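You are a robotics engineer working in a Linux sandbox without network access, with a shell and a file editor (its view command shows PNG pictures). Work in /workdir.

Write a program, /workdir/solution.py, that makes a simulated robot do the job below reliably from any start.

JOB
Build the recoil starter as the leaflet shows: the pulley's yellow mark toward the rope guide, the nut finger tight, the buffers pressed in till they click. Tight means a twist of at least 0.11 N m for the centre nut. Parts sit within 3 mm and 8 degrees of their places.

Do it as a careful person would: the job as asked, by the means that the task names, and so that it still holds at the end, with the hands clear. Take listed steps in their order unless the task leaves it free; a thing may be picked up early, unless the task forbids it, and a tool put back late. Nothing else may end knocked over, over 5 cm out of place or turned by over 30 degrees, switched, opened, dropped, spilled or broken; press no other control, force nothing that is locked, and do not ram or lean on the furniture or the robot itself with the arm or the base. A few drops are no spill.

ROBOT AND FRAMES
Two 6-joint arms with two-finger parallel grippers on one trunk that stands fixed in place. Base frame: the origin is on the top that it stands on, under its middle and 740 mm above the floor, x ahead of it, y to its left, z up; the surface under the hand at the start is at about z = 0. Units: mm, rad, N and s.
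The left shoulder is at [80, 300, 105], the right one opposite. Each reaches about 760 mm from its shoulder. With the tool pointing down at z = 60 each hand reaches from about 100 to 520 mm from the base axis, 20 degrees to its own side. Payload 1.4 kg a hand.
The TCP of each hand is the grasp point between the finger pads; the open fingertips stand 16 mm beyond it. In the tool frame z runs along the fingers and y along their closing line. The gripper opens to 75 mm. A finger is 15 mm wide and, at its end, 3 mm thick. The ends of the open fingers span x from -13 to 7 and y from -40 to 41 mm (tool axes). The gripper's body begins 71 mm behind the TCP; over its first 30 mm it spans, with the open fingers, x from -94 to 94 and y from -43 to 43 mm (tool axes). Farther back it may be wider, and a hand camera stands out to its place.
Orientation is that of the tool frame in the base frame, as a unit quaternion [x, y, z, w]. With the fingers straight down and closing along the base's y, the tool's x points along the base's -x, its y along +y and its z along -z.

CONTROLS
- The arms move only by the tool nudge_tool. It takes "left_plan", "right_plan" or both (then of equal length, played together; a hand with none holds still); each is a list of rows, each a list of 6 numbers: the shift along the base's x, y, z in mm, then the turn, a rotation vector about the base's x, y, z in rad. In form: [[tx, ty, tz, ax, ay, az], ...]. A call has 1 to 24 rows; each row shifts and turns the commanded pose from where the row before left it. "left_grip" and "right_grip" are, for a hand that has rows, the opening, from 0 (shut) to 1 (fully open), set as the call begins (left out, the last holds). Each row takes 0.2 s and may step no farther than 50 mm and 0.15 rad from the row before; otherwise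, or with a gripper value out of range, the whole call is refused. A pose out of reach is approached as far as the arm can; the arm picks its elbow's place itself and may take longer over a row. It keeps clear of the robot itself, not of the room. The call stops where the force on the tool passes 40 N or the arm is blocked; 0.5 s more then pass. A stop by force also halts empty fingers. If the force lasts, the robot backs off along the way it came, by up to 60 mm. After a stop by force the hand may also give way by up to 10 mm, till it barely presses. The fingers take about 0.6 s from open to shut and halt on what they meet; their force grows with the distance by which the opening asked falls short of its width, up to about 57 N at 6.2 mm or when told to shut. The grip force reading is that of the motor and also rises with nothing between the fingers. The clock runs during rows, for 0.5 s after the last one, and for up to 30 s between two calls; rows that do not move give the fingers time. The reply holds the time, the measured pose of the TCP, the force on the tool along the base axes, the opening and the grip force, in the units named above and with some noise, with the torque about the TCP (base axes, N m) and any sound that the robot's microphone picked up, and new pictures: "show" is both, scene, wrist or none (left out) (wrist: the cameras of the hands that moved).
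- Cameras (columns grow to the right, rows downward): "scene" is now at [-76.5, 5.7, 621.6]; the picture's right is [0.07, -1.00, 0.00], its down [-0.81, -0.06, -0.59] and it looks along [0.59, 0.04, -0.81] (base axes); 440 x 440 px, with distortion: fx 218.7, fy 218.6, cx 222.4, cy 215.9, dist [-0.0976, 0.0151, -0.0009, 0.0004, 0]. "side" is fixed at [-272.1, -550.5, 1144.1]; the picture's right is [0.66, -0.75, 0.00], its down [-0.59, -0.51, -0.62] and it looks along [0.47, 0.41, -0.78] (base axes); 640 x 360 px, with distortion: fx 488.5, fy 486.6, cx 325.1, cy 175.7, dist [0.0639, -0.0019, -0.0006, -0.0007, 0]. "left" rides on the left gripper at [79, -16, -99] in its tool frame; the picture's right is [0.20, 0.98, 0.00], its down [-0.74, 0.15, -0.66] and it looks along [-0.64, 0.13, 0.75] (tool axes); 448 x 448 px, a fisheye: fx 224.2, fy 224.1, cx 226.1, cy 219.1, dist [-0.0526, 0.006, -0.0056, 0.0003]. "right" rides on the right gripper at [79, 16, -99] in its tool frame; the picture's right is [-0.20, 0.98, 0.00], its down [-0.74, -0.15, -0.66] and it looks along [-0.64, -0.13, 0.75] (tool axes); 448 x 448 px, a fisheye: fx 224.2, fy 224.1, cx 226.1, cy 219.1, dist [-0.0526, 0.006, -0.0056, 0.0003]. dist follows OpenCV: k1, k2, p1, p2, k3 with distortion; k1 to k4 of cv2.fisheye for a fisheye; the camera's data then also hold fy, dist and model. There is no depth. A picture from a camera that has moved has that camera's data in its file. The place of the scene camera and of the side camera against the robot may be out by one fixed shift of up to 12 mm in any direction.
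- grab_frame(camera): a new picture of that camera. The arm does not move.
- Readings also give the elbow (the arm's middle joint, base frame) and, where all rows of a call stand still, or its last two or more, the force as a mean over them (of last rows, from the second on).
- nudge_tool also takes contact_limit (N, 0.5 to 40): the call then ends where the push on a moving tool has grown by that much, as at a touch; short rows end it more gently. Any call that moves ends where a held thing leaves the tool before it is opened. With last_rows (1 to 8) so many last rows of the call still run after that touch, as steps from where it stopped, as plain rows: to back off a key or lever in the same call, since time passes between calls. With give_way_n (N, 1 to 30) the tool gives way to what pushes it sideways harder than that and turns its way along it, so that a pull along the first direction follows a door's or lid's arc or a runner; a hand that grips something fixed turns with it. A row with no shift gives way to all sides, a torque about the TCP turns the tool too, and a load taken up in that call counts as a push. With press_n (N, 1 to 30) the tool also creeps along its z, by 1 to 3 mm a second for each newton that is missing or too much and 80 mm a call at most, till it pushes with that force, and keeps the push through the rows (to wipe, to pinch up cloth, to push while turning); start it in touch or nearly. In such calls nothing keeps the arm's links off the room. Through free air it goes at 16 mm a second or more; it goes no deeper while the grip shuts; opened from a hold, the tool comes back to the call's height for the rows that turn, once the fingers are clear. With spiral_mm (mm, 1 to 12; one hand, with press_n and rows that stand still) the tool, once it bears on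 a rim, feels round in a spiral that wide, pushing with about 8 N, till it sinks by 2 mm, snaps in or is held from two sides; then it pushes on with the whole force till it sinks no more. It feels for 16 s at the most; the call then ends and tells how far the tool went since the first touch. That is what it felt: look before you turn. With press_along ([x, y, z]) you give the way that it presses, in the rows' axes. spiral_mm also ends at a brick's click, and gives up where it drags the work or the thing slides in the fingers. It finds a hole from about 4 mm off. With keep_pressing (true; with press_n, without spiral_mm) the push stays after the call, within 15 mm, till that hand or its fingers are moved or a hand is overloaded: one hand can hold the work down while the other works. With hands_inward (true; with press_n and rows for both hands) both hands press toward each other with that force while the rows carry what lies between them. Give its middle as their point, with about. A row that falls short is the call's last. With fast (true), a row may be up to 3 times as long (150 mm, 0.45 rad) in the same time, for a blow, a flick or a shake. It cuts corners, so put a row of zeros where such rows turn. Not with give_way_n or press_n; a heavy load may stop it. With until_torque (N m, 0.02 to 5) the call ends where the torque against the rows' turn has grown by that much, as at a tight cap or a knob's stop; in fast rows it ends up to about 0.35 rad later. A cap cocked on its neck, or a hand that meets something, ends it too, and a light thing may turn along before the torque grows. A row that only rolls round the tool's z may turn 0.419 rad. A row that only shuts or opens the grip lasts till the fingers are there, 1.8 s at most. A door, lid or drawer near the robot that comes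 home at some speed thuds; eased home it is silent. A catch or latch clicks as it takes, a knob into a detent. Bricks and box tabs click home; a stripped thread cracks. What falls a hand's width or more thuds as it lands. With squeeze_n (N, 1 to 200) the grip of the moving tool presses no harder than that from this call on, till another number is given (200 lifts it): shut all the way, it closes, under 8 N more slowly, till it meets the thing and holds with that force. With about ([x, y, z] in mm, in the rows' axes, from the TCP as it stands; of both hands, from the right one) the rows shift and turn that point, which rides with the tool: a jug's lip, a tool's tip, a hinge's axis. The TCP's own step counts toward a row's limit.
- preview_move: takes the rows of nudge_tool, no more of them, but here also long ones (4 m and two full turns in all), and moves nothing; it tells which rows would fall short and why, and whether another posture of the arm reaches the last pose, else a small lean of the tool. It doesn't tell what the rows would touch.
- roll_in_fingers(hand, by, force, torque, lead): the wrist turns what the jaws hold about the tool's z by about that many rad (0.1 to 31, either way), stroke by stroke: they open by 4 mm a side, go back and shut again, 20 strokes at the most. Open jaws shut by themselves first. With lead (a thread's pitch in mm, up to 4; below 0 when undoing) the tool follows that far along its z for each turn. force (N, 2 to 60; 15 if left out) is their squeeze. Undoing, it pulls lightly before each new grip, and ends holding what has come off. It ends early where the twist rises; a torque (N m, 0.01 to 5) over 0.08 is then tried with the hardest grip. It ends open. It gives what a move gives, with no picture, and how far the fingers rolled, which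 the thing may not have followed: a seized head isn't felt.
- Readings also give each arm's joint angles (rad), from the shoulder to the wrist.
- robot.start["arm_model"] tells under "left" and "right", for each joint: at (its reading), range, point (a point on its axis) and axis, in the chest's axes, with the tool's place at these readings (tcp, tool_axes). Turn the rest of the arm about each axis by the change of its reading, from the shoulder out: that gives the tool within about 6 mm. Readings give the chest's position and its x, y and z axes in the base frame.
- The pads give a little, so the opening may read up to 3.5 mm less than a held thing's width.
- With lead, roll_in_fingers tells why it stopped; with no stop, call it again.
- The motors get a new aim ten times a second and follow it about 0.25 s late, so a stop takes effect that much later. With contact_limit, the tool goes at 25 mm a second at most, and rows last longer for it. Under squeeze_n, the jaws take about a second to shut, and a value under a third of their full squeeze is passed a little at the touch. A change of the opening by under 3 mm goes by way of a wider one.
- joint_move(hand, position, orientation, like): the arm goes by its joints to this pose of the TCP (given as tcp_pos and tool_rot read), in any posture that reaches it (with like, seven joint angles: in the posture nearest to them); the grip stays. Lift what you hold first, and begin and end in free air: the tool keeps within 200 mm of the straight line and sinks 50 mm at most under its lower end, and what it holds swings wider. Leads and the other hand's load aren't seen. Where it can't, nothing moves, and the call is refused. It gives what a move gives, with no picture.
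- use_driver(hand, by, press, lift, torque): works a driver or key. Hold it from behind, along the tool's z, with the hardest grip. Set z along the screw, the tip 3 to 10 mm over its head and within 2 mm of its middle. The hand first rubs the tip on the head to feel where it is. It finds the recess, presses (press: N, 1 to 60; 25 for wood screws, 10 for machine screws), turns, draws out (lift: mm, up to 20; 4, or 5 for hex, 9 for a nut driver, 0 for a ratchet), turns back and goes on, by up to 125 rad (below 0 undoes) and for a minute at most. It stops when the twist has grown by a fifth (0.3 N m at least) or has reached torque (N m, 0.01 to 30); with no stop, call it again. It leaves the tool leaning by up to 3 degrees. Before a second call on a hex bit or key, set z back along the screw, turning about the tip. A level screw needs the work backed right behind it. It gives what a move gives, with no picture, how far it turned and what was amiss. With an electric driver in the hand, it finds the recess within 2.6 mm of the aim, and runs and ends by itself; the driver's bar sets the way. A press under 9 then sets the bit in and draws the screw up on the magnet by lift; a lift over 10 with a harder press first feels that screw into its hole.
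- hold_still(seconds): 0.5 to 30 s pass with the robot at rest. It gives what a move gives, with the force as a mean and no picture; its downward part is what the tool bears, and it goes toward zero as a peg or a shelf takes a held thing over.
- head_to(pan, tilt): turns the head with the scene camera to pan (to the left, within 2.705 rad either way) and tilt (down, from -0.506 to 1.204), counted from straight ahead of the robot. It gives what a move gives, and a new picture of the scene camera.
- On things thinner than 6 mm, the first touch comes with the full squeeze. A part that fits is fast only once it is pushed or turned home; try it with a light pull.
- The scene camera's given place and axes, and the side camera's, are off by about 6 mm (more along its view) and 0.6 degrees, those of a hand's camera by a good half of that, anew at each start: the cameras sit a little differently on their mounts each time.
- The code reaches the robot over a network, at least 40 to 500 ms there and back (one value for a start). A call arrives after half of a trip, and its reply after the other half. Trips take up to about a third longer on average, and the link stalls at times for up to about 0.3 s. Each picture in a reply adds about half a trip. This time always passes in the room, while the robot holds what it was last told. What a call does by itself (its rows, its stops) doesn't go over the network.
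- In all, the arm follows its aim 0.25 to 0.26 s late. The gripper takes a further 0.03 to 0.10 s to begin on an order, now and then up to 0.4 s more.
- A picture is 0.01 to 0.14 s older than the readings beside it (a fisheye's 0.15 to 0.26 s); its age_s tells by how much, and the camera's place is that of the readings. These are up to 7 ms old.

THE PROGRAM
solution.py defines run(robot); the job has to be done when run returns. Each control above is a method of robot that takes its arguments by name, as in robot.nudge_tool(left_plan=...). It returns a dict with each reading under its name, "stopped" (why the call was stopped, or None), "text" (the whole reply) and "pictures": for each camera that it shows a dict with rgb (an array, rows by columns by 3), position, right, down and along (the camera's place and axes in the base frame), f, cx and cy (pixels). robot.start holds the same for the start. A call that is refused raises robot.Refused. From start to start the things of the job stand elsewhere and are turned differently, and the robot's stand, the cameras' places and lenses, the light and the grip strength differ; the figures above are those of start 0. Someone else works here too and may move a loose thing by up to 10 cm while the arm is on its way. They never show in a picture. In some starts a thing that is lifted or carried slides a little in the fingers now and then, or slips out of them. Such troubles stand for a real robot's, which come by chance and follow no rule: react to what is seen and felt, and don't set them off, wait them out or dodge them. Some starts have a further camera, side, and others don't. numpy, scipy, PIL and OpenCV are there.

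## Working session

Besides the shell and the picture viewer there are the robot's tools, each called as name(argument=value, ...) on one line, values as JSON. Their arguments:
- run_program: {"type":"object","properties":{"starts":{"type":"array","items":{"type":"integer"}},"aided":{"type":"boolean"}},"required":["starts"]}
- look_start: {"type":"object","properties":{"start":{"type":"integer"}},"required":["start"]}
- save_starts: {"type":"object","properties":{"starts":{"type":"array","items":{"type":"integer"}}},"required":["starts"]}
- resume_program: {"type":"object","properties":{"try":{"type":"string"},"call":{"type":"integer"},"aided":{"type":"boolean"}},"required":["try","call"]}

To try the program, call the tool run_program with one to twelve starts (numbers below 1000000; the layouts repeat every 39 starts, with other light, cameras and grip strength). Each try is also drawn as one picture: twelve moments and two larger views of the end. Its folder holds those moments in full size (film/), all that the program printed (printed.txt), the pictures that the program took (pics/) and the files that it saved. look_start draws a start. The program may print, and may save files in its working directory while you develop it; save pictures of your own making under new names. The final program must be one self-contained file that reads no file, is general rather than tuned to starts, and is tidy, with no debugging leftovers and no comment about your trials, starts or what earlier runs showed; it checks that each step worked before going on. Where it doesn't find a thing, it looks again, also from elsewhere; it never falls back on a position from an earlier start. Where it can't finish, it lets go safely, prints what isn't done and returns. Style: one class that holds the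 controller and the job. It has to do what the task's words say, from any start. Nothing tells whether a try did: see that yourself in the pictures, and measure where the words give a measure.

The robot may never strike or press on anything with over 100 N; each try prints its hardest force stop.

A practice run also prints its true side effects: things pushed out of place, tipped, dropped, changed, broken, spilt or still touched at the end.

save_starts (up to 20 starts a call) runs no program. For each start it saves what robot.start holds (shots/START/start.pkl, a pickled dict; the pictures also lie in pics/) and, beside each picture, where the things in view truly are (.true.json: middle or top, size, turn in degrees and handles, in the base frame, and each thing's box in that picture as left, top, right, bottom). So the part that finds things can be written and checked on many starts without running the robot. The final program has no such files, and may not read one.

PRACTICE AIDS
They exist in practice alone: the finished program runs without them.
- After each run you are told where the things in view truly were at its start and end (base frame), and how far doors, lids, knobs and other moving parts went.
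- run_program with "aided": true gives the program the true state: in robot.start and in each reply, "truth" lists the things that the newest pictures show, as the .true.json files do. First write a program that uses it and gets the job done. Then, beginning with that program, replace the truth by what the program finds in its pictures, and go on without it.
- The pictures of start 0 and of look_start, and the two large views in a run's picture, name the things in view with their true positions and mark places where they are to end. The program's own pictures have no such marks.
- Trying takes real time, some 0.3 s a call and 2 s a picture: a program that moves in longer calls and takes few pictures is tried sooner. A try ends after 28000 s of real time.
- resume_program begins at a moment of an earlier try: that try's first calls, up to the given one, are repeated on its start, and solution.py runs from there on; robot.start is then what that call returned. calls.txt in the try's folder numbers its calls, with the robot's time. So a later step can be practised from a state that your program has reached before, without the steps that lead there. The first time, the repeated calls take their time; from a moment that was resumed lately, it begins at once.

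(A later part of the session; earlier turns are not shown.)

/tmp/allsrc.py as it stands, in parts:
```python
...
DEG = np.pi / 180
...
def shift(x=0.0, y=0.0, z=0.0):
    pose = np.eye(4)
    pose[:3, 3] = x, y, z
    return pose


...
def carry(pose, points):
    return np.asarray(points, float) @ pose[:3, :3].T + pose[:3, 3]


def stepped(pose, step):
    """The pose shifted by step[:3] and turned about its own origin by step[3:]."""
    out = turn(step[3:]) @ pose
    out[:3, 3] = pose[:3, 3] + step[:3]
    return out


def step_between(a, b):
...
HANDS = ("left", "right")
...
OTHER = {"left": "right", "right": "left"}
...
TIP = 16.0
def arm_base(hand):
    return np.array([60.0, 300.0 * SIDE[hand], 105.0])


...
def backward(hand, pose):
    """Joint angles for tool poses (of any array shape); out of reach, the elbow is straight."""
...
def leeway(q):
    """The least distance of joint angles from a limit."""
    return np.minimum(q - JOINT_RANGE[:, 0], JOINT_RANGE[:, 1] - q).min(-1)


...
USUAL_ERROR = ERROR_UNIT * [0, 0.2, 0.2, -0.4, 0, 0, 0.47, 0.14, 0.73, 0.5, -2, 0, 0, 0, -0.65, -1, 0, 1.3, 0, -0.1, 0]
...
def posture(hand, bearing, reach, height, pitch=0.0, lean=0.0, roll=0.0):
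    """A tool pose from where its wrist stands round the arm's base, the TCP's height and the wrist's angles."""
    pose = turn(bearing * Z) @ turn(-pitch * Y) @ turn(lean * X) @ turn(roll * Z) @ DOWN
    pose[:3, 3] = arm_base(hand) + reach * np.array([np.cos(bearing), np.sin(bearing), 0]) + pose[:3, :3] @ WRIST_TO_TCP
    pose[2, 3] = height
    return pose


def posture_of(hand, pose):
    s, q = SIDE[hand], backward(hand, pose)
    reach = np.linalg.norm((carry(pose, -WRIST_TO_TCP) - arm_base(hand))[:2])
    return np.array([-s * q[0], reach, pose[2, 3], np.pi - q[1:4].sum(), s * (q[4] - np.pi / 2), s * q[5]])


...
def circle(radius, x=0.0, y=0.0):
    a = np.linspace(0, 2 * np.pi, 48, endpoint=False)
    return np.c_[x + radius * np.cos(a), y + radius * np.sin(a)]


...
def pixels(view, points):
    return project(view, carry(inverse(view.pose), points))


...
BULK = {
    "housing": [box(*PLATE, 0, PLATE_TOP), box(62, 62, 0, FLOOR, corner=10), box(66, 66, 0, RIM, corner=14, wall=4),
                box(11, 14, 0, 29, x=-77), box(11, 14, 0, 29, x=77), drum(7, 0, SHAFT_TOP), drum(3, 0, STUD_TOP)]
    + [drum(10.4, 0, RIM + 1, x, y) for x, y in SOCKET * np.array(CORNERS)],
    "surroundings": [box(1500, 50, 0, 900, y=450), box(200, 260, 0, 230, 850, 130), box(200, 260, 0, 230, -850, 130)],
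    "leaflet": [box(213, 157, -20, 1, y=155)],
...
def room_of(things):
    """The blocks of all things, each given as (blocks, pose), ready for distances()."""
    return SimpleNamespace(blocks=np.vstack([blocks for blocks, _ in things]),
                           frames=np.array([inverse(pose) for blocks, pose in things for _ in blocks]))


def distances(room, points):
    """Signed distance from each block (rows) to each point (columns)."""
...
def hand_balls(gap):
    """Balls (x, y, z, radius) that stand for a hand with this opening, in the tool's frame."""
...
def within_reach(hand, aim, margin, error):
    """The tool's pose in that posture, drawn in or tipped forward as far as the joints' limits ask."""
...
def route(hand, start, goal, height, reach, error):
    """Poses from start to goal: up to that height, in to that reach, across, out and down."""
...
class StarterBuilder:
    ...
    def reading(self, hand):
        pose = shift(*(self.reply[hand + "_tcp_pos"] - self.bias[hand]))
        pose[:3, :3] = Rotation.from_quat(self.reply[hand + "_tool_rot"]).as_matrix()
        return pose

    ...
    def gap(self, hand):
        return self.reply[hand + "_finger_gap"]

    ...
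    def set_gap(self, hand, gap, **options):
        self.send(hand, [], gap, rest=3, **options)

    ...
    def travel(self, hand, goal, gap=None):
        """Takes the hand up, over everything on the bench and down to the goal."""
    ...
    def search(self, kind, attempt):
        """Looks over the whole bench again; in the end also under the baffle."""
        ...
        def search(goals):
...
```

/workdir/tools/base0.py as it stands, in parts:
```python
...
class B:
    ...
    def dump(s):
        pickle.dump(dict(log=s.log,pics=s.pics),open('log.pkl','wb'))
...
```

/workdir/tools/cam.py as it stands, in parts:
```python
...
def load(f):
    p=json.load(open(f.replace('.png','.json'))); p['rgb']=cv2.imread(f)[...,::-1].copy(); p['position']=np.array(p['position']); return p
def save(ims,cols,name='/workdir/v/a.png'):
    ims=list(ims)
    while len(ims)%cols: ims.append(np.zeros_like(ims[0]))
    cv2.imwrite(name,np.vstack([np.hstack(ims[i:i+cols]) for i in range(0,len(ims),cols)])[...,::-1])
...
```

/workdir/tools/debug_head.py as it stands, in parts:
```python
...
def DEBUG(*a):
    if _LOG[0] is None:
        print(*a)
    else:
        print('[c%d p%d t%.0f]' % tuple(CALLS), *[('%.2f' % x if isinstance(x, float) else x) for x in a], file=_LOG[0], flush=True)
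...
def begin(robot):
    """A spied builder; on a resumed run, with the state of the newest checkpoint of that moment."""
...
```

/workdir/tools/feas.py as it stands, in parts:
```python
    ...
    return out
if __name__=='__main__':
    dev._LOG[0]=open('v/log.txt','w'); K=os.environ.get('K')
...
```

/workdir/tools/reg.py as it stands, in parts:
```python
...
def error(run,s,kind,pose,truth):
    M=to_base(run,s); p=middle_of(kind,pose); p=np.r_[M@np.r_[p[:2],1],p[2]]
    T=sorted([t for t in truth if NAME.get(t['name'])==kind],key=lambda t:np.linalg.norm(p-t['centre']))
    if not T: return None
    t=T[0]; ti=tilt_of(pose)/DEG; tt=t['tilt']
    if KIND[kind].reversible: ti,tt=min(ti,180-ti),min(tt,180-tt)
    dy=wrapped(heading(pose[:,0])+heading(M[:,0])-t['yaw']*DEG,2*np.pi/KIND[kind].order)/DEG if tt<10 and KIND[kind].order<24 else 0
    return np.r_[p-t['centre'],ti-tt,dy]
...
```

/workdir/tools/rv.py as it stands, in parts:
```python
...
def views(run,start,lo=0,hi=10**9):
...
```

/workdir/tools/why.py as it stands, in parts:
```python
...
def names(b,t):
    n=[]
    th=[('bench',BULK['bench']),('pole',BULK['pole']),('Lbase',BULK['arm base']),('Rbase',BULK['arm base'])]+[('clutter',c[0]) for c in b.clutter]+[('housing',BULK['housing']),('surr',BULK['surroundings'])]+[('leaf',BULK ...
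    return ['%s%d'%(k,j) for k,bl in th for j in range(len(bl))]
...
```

```bash
cd /workdir; cut -c1-2500 runs/038_start4/log.txt; cat > /tmp/b2.py <<'E'
from rv import *
V=views(38,4); ims=[]
for v in V:
    c=pixels(v,arm_base('right')*[1,1,0.8]); half=60; n=700; s=n/(2*half); M=np.array([[s,0,n/2-s*c[0]],[0,s,n/2-s*c[1]]])
    im=cv2.warpAffine(v.rgb,M,(n,n),flags=cv2.INTER_CUBIC); im=np.ascontiguousarray((255*(im/255.)**0.6).astype(np.uint8))
    for z in (0,50,105,160):
        for r,col in((62,(255,0,0)),(35,(0,255,255))):
            P=np.array([[60+r*np.cos(a),-300+r*np.sin(a),z] for a in np.arange(0,6.28,0.15)])
            for u in pixels(v,P): cv2.circle(im,tuple(np.int32((u*s+M[:,2])*16)),16,col,-1,cv2.LINE_AA,4)
    ims.append(im)
Image.fromarray(np.hstack(ims)).save('v/a.png')
E
./py /tmp/b2.py
```

```text
[c8 p2 t18] 0 {'stopped': None, 'text': "right hand would fall short: row 1, 2, 3, 4, 5, 6, 7, 8, 9, 10, 11, 12, 13, 14, 15 (row 1: the arm would meet the robot's body; short by 50.0 mm and 0.105 rad; no clear posture reaches the last pose from here)", 'right hand would fall short': "row 1, 2, 3, 4, 5, 6, 7, 8, 9, 10, 11, 12, 13, 14, 15 (row 1: the arm would meet the robot's body; short by 50.0 mm and 0.105 rad; no clear posture reaches the last pose from here)", 'truth': [{'name': 'spring cassette', 'centre': [530.0, 226.0, 6.0], 'size': [59.0, 52.0, 11.0], 'yaw': 73.0, 'tilt': 0, 'foot_top_z': [0.0, 11.0]}, {'name': 'spring cover disc', 'centre': [244.0, 136.0, 19.0], 'size': [52.0, 52.0, 2.0], 'yaw': -108.0, 'tilt': 0, 'foot_top_z': [18.0, 20.0]}, {'name': 'rope pulley', 'centre': [361.0, 249.0, 13.0], 'size': [84.0, 84.0, 26.0], 'yaw': -88.0, 'tilt': 0, 'foot_top_z': [0.0, 26.0]}, {'name': 'pawl', 'centre': [483.0, -163.0, 4.0], 'size': [12.0, 24.0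, 17.0], 'yaw': 28.0, 'tilt': 90, 'foot_top_z': [-3.0, 12.0]}, {'name': 'pawl', 'centre': [465.0, -288.0, 4.0], 'size': [12.0, 24.0, 17.0], 'yaw': 23.0, 'tilt': 90, 'foot_top_z': [-3.0, 12.0]}, {'name': 'friction bush', 'centre': [179.0, -310.0, 5.0], 'size': [20.0, 20.0, 9.0], 'yaw': 16.0, 'tilt': 0, 'foot_top_z': [0.0, 9.0]}, {'name': 'pawl retainer', 'centre': [371.0, 123.0, 6.0], 'size': [48.0, 48.0, 11.0], 'yaw': -74.0, 'tilt': 0, 'foot_top_z': [0.0, 11.0]}, {'name': 'rope guide', 'centre': [467.0, 177.0, 9.0], 'size': [20.0, 15.0, 18.0], 'yaw': 138.0, 'tilt': 0, 'foot_top_z': [0.0, 18.0]}, {'name': 'air baffle', 'centre': [466.0, -388.0, 8.0], 'size': [132.0, 132.0, 15.0], 'yaw': 2.0, 'tilt': 0, 'foot_top_z': [0.0, 15.0]}, {'name': 'centre nut', 'centre': [236.0, -21.0, 6.0], 'size': [14.0, 16.0, 12.0], 'yaw': 163.0, 'tilt': 0, 'foot_top_z': [0.0, 12.0]}, {'name': 'corner buffer', 'centre': [220.0, 50.0, 11.0], 'size': [19.0, 19.0, 21.0], 'yaw': 157.0, 'tilt': 0, 'foot_top_z': [0.0, 21.0]}, {'name': 'corner buffer', 'centre': [176.0, -383.0, 11.0], 'size': [19.0, 19.0, 21.0], 'yaw': -76.0, 'tilt': 0, 'foot_top_z': [0.0, 21.0]}, {'name': 'corner buffer', 'centre': [218.0, -118.0, 11.0], 'size': [19.0, 19.0, 21.0], 'yaw': 26.0, 'tilt': 0, 'foot_top_z': [0.0, 21.0]}, {'name': 'corner buffer', 'centre': [300.0, -165.0, 11.0], 'size': [19.0, 19.0, 21.0], 'yaw': 68.0, 'tilt': 0, 'foot_top_z': [0.0, 21.0]}, {'name': 'starter parts board', 'centre': [275.0, -285.0, 12.0], 'size': [180.0, 112.0, 24.0], 'yaw': -9
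[c9 p2 t18] 1.57 {'stopped': None, 'text': "right hand would fall short: row 8, 9, 10, 11, 12, 13, 14, 15 (row 8: the arm would meet the robot's body; short by 5.0 mm and 0.0 rad; no clear posture reaches the last pose from here)", 'right hand would fall short': "row 8, 9, 10, 11, 12, 13, 14, 15 (row 8: the arm would meet the robot's body; short by 5.0 mm and 0.0 rad; no clear posture reaches the last pose from here)", 'truth': [{'name': 'spring cassette', 'centre': [530.0, 226.0, 6.0], 'size': [59.0, 52.0, 11.0], 'yaw': 73.0, 'tilt': 0, 'foot_top_z': [0.0, 11.0]}, {'name': 'spring cover disc', 'centre': [244.0, 136.0, 19.0], 'size': [52.0, 52.0, 2.0], 'yaw': -108.0, 'tilt': 0, 'foot_top_z': [18.0, 20.0]}, {'name': 'rope pulley', 'centre': [361.0, 249.0, 13.0], 'size': [84.0, 84.0, 26.0], 'yaw': -88.0, 'tilt': 0, 'foot_top_z': [0.0, 26.0]}, {'name': 'pawl', 'centre': [483.0, -163.0, 4.0], 'size': [12.0, 24.0, 17.0], 'yaw': 28.0, 'tilt': 90, 'foot_top_z': [-3.0, 12.0]}, {'name': 'pawl', 'centre': [465.0, -288.0, 4.0], 'size': [12.0, 24.0, 17.0], 'yaw': 23.0, 'tilt': 90, 'foot_top_z': [-3.0, 12.0]}, {'name': 'friction bush', 'centre': [179.0, -310.0, 5.0], 'size': [20.0, 20.0, 9.0], 'yaw': 16.0, 'tilt': 0, 'foot_top_z': [0.0, 9.0]}, {'name': 'pawl retainer', 'centre': [371.0, 123.0, 6.0], 'size': [48.0, 48.0, 11.0], 'yaw': -74.0, 'tilt': 0, 'foot_top_z': [0.0, 11.0]}, {'name': 'rope guide', 'centre': [467.0, 177.0, 9.0], 'size': [20.0, 15.0, 18.0], 'yaw': 138.0, 'tilt': 0, 'foot_top_z': [0.0, 18.0]}, {'name': 'air baffle', 'centre': [466.0, -388.0, 8.0], 'size': [132.0, 132.0, 15.0], 'yaw': 2.0, 'tilt': 0, 'foot_top_z': [0.0, 15.0]}, {'name': 'centre nut', 'centre': [236.0, -21.0, 6.0], 'size': [14.0, 16.0, 12.0], 'yaw': 163.0, 'tilt': 0, 'foot_top_z': [0.0, 12.0]}, {'name':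 'corner buffer', 'centre': [220.0, 50.0, 11.0], 'size': [19.0, 19.0, 21.0], 'yaw': 157.0, 'tilt': 0, 'foot_top_z': [0.0, 21.0]}, {'name': 'corner buffer', 'centre': [176.0, -383.0, 11.0], 'size': [19.0, 19.0, 21.0], 'yaw': -76.0, 'tilt': 0, 'foot_top_z': [0.0, 21.0]}, {'name': 'corner buffer', 'centre': [218.0, -118.0, 11.0], 'size': [19.0, 19.0, 21.0], 'yaw': 26.0, 'tilt': 0, 'foot_top_z': [0.0, 21.0]}, {'name': 'corner buffer', 'centre': [300.0, -165.0, 11.0], 'size': [19.0, 19.0, 21.0], 'yaw': 68.0, 'tilt': 0, 'foot_top_z': [0.0, 21.0]}, {'name': 'starter parts board', 'centre': [275.0, -285.0, 12.0], 'size': [180.0, 112.0, 24.0], 'yaw': -90.0, 'tilt': 0, 'foot_top_z': [0.0, 24.0]}, {
```

View /workdir/v/a.png

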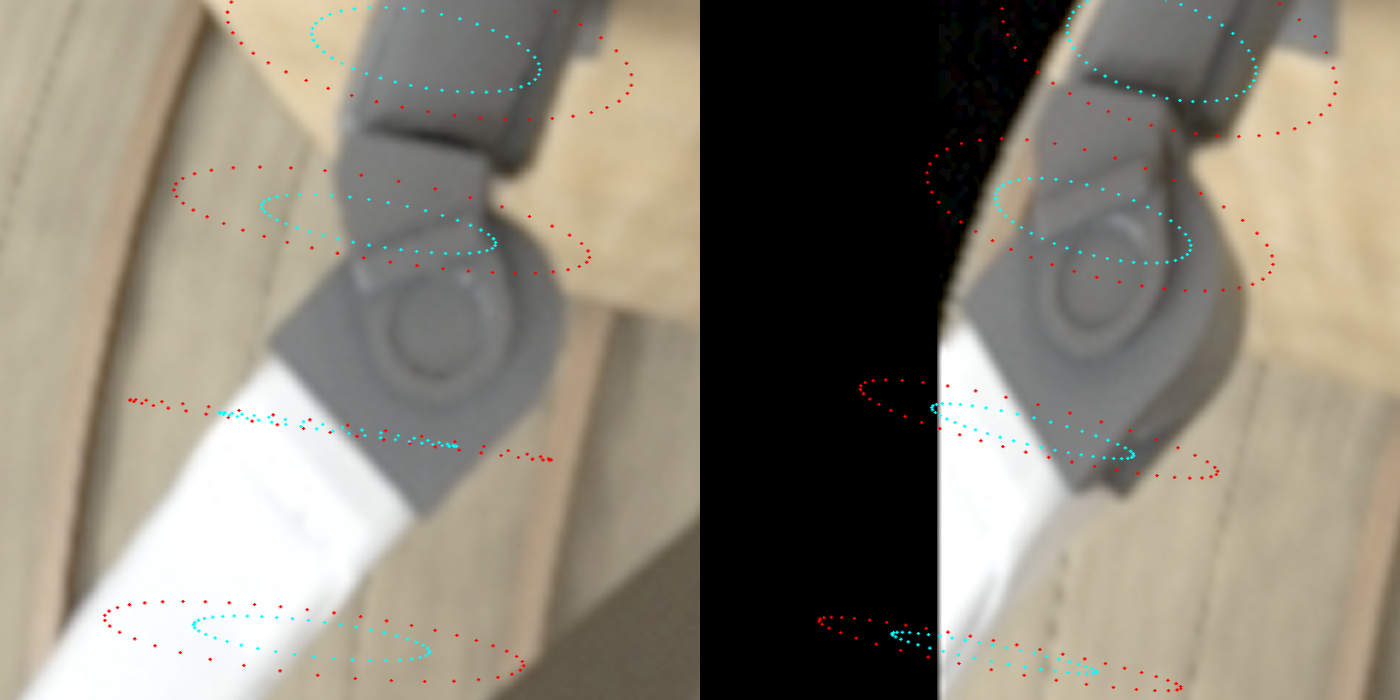

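```bash
cd /workdir; cat > mains/base.py <<'E'


def run(robot):
    R, b, resumed = begin(robot)
    for h in HANDS: b.error[h] = 0 * USUAL_ERROR
    b.room = lambda hand, without=(): room_of([(BULK["bench"], np.eye(4))])
    rng = np.random.default_rng(int(abs(robot.start['left_tcp_pos'][0]) * 10)); out = []
    def go(h, *aim):
        b.working = h; b.travel(h, within_reach(h, aim, 0.08, b.error[h]))
    def pre(h, poses, tag):
        poses = list(itertools.takewhile(lambda p: leeway(backward(h, p)) > 0.03, itertools.dropwhile(lambda p: leeway(backward(h, p)) <= 0.03, poses)))
        if len(poses) < 3: return 0
        mid = route(h, b.command[h], poses[0], 0, 600, b.error[h]); mid = [mid[int(k)] for k in np.linspace(0, len(mid) - 1, 6)[1:-1]]
        poses = mid + poses[:20]; rows = []; cur = b.command[h]
        for p in poses:
            rows.append(step_between(cur, p).tolist()); cur = p
        try: o = robot.preview_move(**{h + '_plan': rows})
        except robot.Refused as e: DEBUG(e); return 0
        out.append((tag, h, poses, o['text'], b.reading(OTHER[h]), b.gap(h))); return 1
    def at(h, bearing, reach, tipz, *ang):
        p = posture(h, bearing, reach, 0, *ang); p[2, 3] += tipz - carry(p, TIP * Z)[2]; return p
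    go('left', 1.0, 130, 160, 0.3, 0, 0); go('right', 0, 330, 100, 0, 0, 0); b.set_gap('right', 25); b.set_gap('left', 25)
    n = 0
    while n < 130:
        ang = rng.uniform([-55, -45, -115], [15, 45, 115]) * DEG; z = rng.choice([3, 3, 30, 80]); be = rng.uniform(-1.2, 1.2)
        n += pre('right', [at('right', be, r, z, *ang) for r in range(300, 80, -11)], 'own')
    go('right', 0.6, 300, 100, 0, 0, 0); n = 0
    while n < 70:
        ang = rng.uniform([-20, -35, -115], [45, 35, 115]) * DEG; z = rng.choice([3, 30, 130]); r = rng.uniform(170, 480)
        n += pre('right', [at('right', be, r, z, *ang) for be in np.arange(0.85, 1.8, 0.045)], 'pole')
    go('right', 0.9, 330, 120, 0.5, 0, 0)
    for lb in (1.0, 2.3):
        go('left', lb, 130, 160, 0.3, 0, 0); n = 0
        while n < 25:
            ang = rng.uniform([20, -25, -60], [55, 25, 60]) * DEG; r = rng.uniform(440, 570)
            n += pre('right', [at('right', be, r, 3, *ang) for be in np.arange(1.15, 1.7, 0.022)], 'other')
    pickle.dump(out, open('pre.pkl', 'wb'))
E
./build mains/base.py
```

```text
2095 solution.py
```

run_program(starts=[4,5], aided=true)

```text
start 4: the program ran to its end; ended at 56 s after 258 calls; force stops 0; side effects: none; picture: runs/039_start4/film.png
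truly, at the start (base frame, mm): spring cassette middle [530.0, 226.0, 6.0], turned 73.0 degrees; spring cover disc middle [244.0, 136.0, 19.0], turned -108.0 degrees; rope pulley middle [361.0, 249.0, 13.0], turned -88.0 degrees; pawl middle [483.0, -163.0, 4.0], turned 28.0 degrees; pawl middle [465.0, -288.0, 4.0], turned 23.0 degrees; friction bush middle [179.0, -310.0, 5.0], turned 16.0 degrees; pawl retainer middle [371.0, 123.0, 6.0], turned -74.0 degrees; rope guide middle [467.0, 177.0, 9.0], turned 138.0 degrees; air baffle middle [466.0, -388.0, 8.0], turned 2.0 degrees; centre nut middle [236.0, -21.0, 6.0], turned 163.0 degrees; corner buffer middle [220.0, 50.0, 11.0], turned 157.0 degrees; corner buffer middle [176.0, -383.0, 11.0], turned -76.0 degrees; corner buffer middle [218.0, -118.0, 11.0], turned 26.0 degrees; corner buffer middle [300.0, -165.0, 11.0], turned 68.0 degrees; starter parts board middle [275.0, -285.0, 12.0], turned -90.0 degrees; shim board middle [244.0, 136.0, 9.0], turned -108.0 degrees
truly, at the end (base frame, mm): spring cassette middle [530.0, 226.0, 6.0], turned 73.0 degrees; spring cover disc middle [244.0, 136.0, 19.0], turned -108.0 degrees; rope pulley middle [361.0, 249.0, 13.0], turned -88.0 degrees; pawl middle [483.0, -163.0, 4.0], turned 28.0 degrees; pawl middle [465.0, -288.0, 4.0], turned 23.0 degrees; friction bush middle [179.0, -310.0, 5.0], turned 16.0 degrees; pawl retainer middle [371.0, 123.0, 6.0], turned -74.0 degrees; rope guide middle [467.0, 177.0, 9.0], turned 138.0 degrees; air baffle middle [466.0, -388.0, 8.0], turned 2.0 degrees; centre nut middle [236.0, -21.0, 6.0], turned 163.0 degrees; corner buffer middle [220.0, 50.0, 11.0], turned 157.0 degrees; corner buffer middle [176.0, -383.0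, 11.0], turned -76.0 degrees; corner buffer middle [218.0, -118.0, 11.0], turned 26.0 degrees; corner buffer middle [300.0, -165.0, 11.0], turned 68.0 degrees; shim board middle [244.0, 136.0, 9.0], turned -108.0 degrees; starter parts board middle [275.0, -285.0, 12.0], turned -90.0 degrees

start 5: the program ran to its end; ended at 65 s after 258 calls; force stops 0; side effects: none; picture: runs/039_start5/film.png
truly, at the start (base frame, mm): spring cassette middle [146.0, 133.0, 6.0], turned -23.0 degrees; spring cover disc middle [277.0, 97.0, 19.0], turned -90.0 degrees; rope pulley middle [390.0, 135.0, 13.0], turned -101.0 degrees; pawl middle [463.0, -152.0, 4.0], turned 61.0 degrees; pawl middle [443.0, -37.0, 4.0], turned -136.0 degrees; friction bush middle [210.0, -84.0, 5.0], turned -81.0 degrees; pawl retainer middle [144.0, -116.0, 6.0], turned -120.0 degrees; rope guide middle [437.0, 257.0, 9.0], turned 120.0 degrees; air baffle middle [442.0, -265.0, 8.0], turned -89.0 degrees; centre nut middle [166.0, -208.0, 6.0], turned -84.0 degrees; corner buffer middle [502.0, 60.0, 11.0], turned 83.0 degrees; corner buffer middle [198.0, 29.0, 11.0], turned 163.0 degrees; corner buffer middle [170.0, -12.0, 11.0], turned -89.0 degrees; corner buffer middle [28.0, -154.0, 11.0], turned 38.0 degrees; starter parts board middle [275.0, -285.0, 12.0], turned -90.0 degrees; shim board middle [277.0, 97.0, 9.0], turned -90.0 degrees
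truly, at the end (base frame, mm): spring cassette middle [146.0, 133.0, 6.0], turned -23.0 degrees; spring cover disc middle [277.0, 97.0, 19.0], turned -90.0 degrees; rope pulley middle [390.0, 135.0, 13.0], turned -101.0 degrees; pawl middle [463.0, -152.0, 4.0], turned 61.0 degrees; pawl middle [443.0, -37.0, 4.0], turned -136.0 degrees; friction bush middle [210.0, -84.0, 5.0], turned -81.0 degrees; pawl retainer middle [144.0, -116.0, 6.0], turned -120.0 degrees; rope guide middle [437.0, 257.0, 9.0], turned 120.0 degrees; air baffle middle [442.0, -265.0, 8.0], turned -89.0 degrees; centre nut middle [166.0, -208.0, 6.0], turned -84.0 degrees; corner buffer middle [502.0, 60.0, 11.0], turned 83.0 degrees; corner buffer middle [198.0, 29.0, 11.0], turned 163.0 degrees; corner buffer middle [170.0, -12.0, 11.0], turned -89.0 degrees; corner buffer middle [28.0, -154.0, 11.0], turned 38.0 degrees; shim board middle [277.0, 97.0, 9.0], turned -90.0 degrees; starter parts board middle [275.0, -285.0, 12.0], turned -90.0 degrees
```

```bash
cd /workdir; cat > tools/pre.py <<'E'
from rv import *
import re, collections
D=[d for s in (4,5) for d in pickle.load(open(f'runs/039_start{s}/pre.pkl','rb'))]
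S=[]
for tag,h,poses,text,other,gap in D:
    m=re.search(r'\(row (\d+): ([^;]*); short by ([\d.]+) mm and ([\d.]+)',text)
    if not m: S.append((tag,'free',poses[-1],other)); continue
    k=int(m[1])-1
    if k<5: continue
    st=step_between(poses[k],poses[k-1]); f=min(float(m[3])/np.linalg.norm(st[:3]),1.5)
    S.append((tag,m[2],stepped(poses[k],f*st),other))
if __name__=='__main__':
    print(collections.Counter(s[:2] for s in S))
    print(collections.Counter(re.sub(r'[\d., ]+',' ',d[3]) for d in D).most_common(8))
    for tag,why,p,o in S:
        if tag=='own' and why!='free' and np.random.rand()<0.35:
            c=distances(room_of([(BULK['arm base'][1:],shift(60,-300))]),carry(p,hand_balls(25)[:,:3]))[0]-hand_balls(25)[:,3]
            print(tag,why[-14:],(posture_of('right',p)/[DEG,1,1,DEG,DEG,DEG]).round().astype(int),'%.0f'%c.min(),hand_balls(25)[c.argmin()].round(),'tip r %.0f'%np.linalg.norm(carry(p,TIP*Z)[:2]-[60,-300]))
E
./py tools/pre.py
```

```text
Counter({('own', "the arm would meet the robot's body"): 235, ('pole', "the arm would meet the robot's body"): 93, ('other', 'the arm would meet the other arm'): 66, ('other', "the arm would meet the robot's body"): 34, ('pole', 'free'): 27, ('own', 'free'): 21, ('pole', 'the arm would meet the other arm'): 20})
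[("right hand would fall short: row (row : the arm would meet the robot's body; short by mm and rad; no clear posture reaches the last pose from here)", 255), ('right hand would fall short: row (row : the arm would meet the other arm; short by mm and rad; no clear posture reaches the last pose from here)', 71), ('every row is in reach', 48), ("right hand would fall short: row (row : the arm would meet the robot's body; short by mm and rad; no clear posture reaches the last pose from here; it does with the tool turned by [- - ] rad about the base axes)", 25), ("right hand would fall short: row (row : the arm would meet the robot's body; short by mm and rad; no clear posture reaches the last pose from here; it does with the tool turned by [ ] rad about the base axes)", 24), ("right hand would fall short: row (row : the arm would meet the robot's body; short by mm and rad; no clear posture reaches the last pose from here; it does with the tool turned by [ - ] rad about the base axes)", 22), ("right hand would fall short: row (row : the arm would meet the robot's body; short by mm and rad; no clear posture reaches the last pose from here; it does with the tool turned by [- ] rad about the base axes)", 20), ('right hand would fall short: row (row : the arm would meet the other arm; short by mm and rad; no clear posture reaches the last pose from here; it does with the tool turned by [ ] rad about the base axes)', 9)]
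own e robot's body [-43 200  11 -48 -39  92] 29 [-91.  37. -55.   4.] tip r 190
own e robot's body [ 53 226  15 -39   3  21] 9 [ 7. 15. 14.  0.] tip r 79
own e robot's body [-54 229  37 -54 -40 -95] 49 [  7. -25. -25.   2.] tip r 125
own e robot's body [ -8 209  39 -48 -31 -54] 4 [  79.  -14. -103.   24.] tip r 89
own e robot's body [-45 139  89 -40  45 -72] -9 [-79. -32. -82.  19.] tip r 171
own e robot's body [  8 157  95 -19  -3  42] -3 [  7.  37. -54.   3.] tip r 77
own e robot's body [-64 178  15 -19 -38 -88] 40 [ -8. -32. -82.  19.] tip r 144
own e robot's body [ 18 185  45 -21   1  30] -10 [  79.   14. -103.   24.] tip r 85
own e robot's body [ 68 128  41 -19 -41  95] -7 [-79.  32. -82.  19.] tip r 180
own e robot's body [ 46 227  16 -34   8   4] 4 [  79.  -14. -103.   24.] tip r 92
own e robot's body [ 12 203  40 -49   8 -87] 21 [-40. -25. -25.   2.] tip r 99
own e robot's body [-65 190  18  14 -13  -7] -0 [  79.  -14. -103.   24.] tip r 194
own e robot's body [ 67 146  46   1  -7 -34] -24 [  79.  -14. -103.   24.] tip r 114
own e robot's body [-57 144  16   9 -32  39] 14 [  79.   14. -103.   24.] tip r 178
own e robot's body [ 16 207  16   1  38   9] 4 [  79.  -14. -103.   24.] tip r 198
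own e robot's body [ 26 215  16 -37  -7 -11] -8 [  79.  -14. -103.   24.] tip r 72
own e robot's body [-49 232  14 -45   4  68] 22 [ 6. 14. 16.  0.] tip r 94
own e robot's body [ 28 208  43 -32  20 -32] 33 [  79.  -14. -103.   24.] tip r 124
own e robot's body [-35 131  44  -6 -31 -72] 3 [ -8. -32. -82.  19.] tip r 115
own e robot's body [-62 152  44 -12 -27  61] 26 [ -8.  32. -82.  19.] tip r 154
own e robot's body [-64 166  42 -19 -38 -84] 27 [ -8. -32. -82.  19.] tip r 133
own e robot's body [-44 172  43 -28  18  70] -4 [ 7. 15. 14.  0.] tip r 72
own e robot's body [-15 176  15 -40 -13 106] -1 [-91.  37. -55.   4.] tip r 113
own e robot's body [-31 190  45  11 -17  11] -1 [  79.   14. -103.   24.] tip r 191
own e robot's body [-12 186  42 -44  -5 -75] -16 [ -6. -15.  14.   0.] tip r 57
own e robot's body [ 31 154  15 -11  40  63] -11 [  79.   14. -103.   24.] tip r 135
own e robot's body [-18 120  19   3  -9 -71] 2 [ -8. -32. -82.  19.] tip r 116
own e robot's body [ -68  202   13  -53    4 -115] 16 [-82. -36. -52.   4.] tip r 86
own e robot's body [ 42 102  14  13  43 105] -6 [ -44.    0. -166.   46.] tip r 175
own e robot's body [ 58 191  38 -52 -34 -45] -24 [  79.  -14. -103.   24.] tip r 87
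own e robot's body [ 23 140  18 -21  -1  90] -1 [-44.  32. -82.  19.] tip r 89
own e robot's body [-21 229  16 -23  31  14] 6 [  79.  -14. -103.   24.] tip r 151
own e robot's body [-32 131  92 -20 -37 105] -8 [-79.  32. -82.  19.] tip r 177
own e robot's body [-41 143  19  -5  -2  48] 7 [ -8.  32. -82.  19.] tip r 105
own e robot's body [ 27 194  14 -27  39  54] -8 [  79.   14. -103.   24.] tip r 130
own e robot's body [ 56 181  94   0 -30   2] -7 [  79.   14. -103.   24.] tip r 165
own e robot's body [ 55 181  44 -30  11 103] 20 [-6. 15. 14.  0.] tip r 95
own e robot's body [ 10 161  11 -46  44 -34] 17 [ -8. -32. -82.  19.] tip r 155
own e robot's body [ -20  153   17  -25   18 -107] -7 [-91. -37. -55.   4.] tip r 137
own e robot's body [ 24 200  45  -5  16  26] -5 [  79.   14. -103.   24.] tip r 148
own e robot's body [-35 148  18 -12  11  49] -5 [  79.   14. -103.   24.] tip r 80
own e robot's body [-60 175  39 -49  35  94] -1 [  7.  33. -44.   3.] tip r 83
own e robot's body [  7 131  92 -26  30 -53] -5 [-44. -32. -82.  19.] tip r 131
own e robot's body [ 44 169  15 -12  40  68] 11 [  79.   14. -103.   24.] tip r 146
own e robot's body [  46   95   15    1  -41 -100] -12 [ -44.    0. -166.   46.] tip r 137
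own e robot's body [ -68  156   18  -16   12 -107] 11 [-91. -37. -55.   4.] tip r 145
own e robot's body [-52 146  13 -42  31 -11] -39 [  79.  -14. -103.   24.] tip r 102
own e robot's body [ 64 211  42 -39  10 112] 32 [-6. 15. 14.  0.] tip r 105
own e robot's body [ 24 225  12 -50  32  38] 6 [  79.   14. -103.   24.] tip r 105
own e robot's body [-11 191  15 -42 -13  33] 4 [-6. 15. 14.  0.] tip r 80
own e robot's body [ -6 125  17 -21  22 -71] -10 [-44. -32. -82.  19.] tip r 121
own e robot's body [-12 194  93 -25 -24   8] 27 [  79.   14. -103.   24.] tip r 117
own e robot's body [  8 201  45  -4  14   4] -11 [  79.  -14. -103.   24.] tip r 151
own e robot's body [  1 206  46  -3  -1   9] -7 [  79.   14. -103.   24.] tip r 152
own e robot's body [-39 192  13 -45 -31  93] 16 [-91.  37. -55.   4.] tip r 164
own e robot's body [ -43  143   42  -20  -37 -114] 17 [ -8. -32. -82.  19.] tip r 128
own e robot's body [-15 125  45   1  23 -27] -21 [  79.  -14. -103.   24.] tip r 126
own e robot's body [ 48 222  11 -47  42  82] 32 [  79.   14. -103.   24.] tip r 131
own e robot's body [-66 148  16   0 -38 -54] -14 [  79.  -14. -103.   24.] tip r 147
own e robot's body [-19 210  40 -51  10  74] -13 [ 6. 14. 16.  0.] tip r 59
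own e robot's body [-50 107  15 -18  38 -21] -32 [  50.    0. -128.   24.] tip r 127
own e robot's body [-59 113  15 -14  37 -81] -13 [-79. -32. -82.  19.] tip r 163
own e robot's body [-66 120  18  14 -12  71] 13 [ -44.    0. -166.   46.] tip r 167
own e robot's body [ 21 121  18  -9 -15  81] -3 [-44.  32. -82.  19.] tip r 125
own e robot's body [-18 188  15 -42  -5  33] -16 [ 7. 16. 10.  0.] tip r 58
own e robot's body [-52 231  12 -55 -10  77] 38 [-19.  18.  -1.   1.] tip r 113
own e robot's body [ 26 170  41 -22  40  -8] -28 [  79.  -14. -103.   24.] tip r 146
own e robot's body [-20  95  18  13  11  75] -4 [ -8.  32. -82.  19.] tip r 127
own e robot's body [  30  170   16  -31   22 -103] 4 [-91. -37. -55.   4.] tip r 149
own e robot's body [-62 128  46  -5  -3 110] -0 [-79.  32. -82.  19.] tip r 138
own e robot's body [-31 211  42 -10 -41   6] 4 [  79.   14. -103.   24.] tip r 190
own e robot's body [-53 152  18   5 -24  28] -8 [  79.   14. -103.   24.] tip r 156
own e robot's body [-62 202  42 -39 -18  84] 35 [-82.  36. -52.   4.] tip r 139
own e robot's body [-43 167  18 -22   9  64] 5 [ 7. 15. 14.  0.] tip r 82
own e robot's body [-46 106  45  13  13  55] -2 [ -8.  32. -82.  19.] tip r 122
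```

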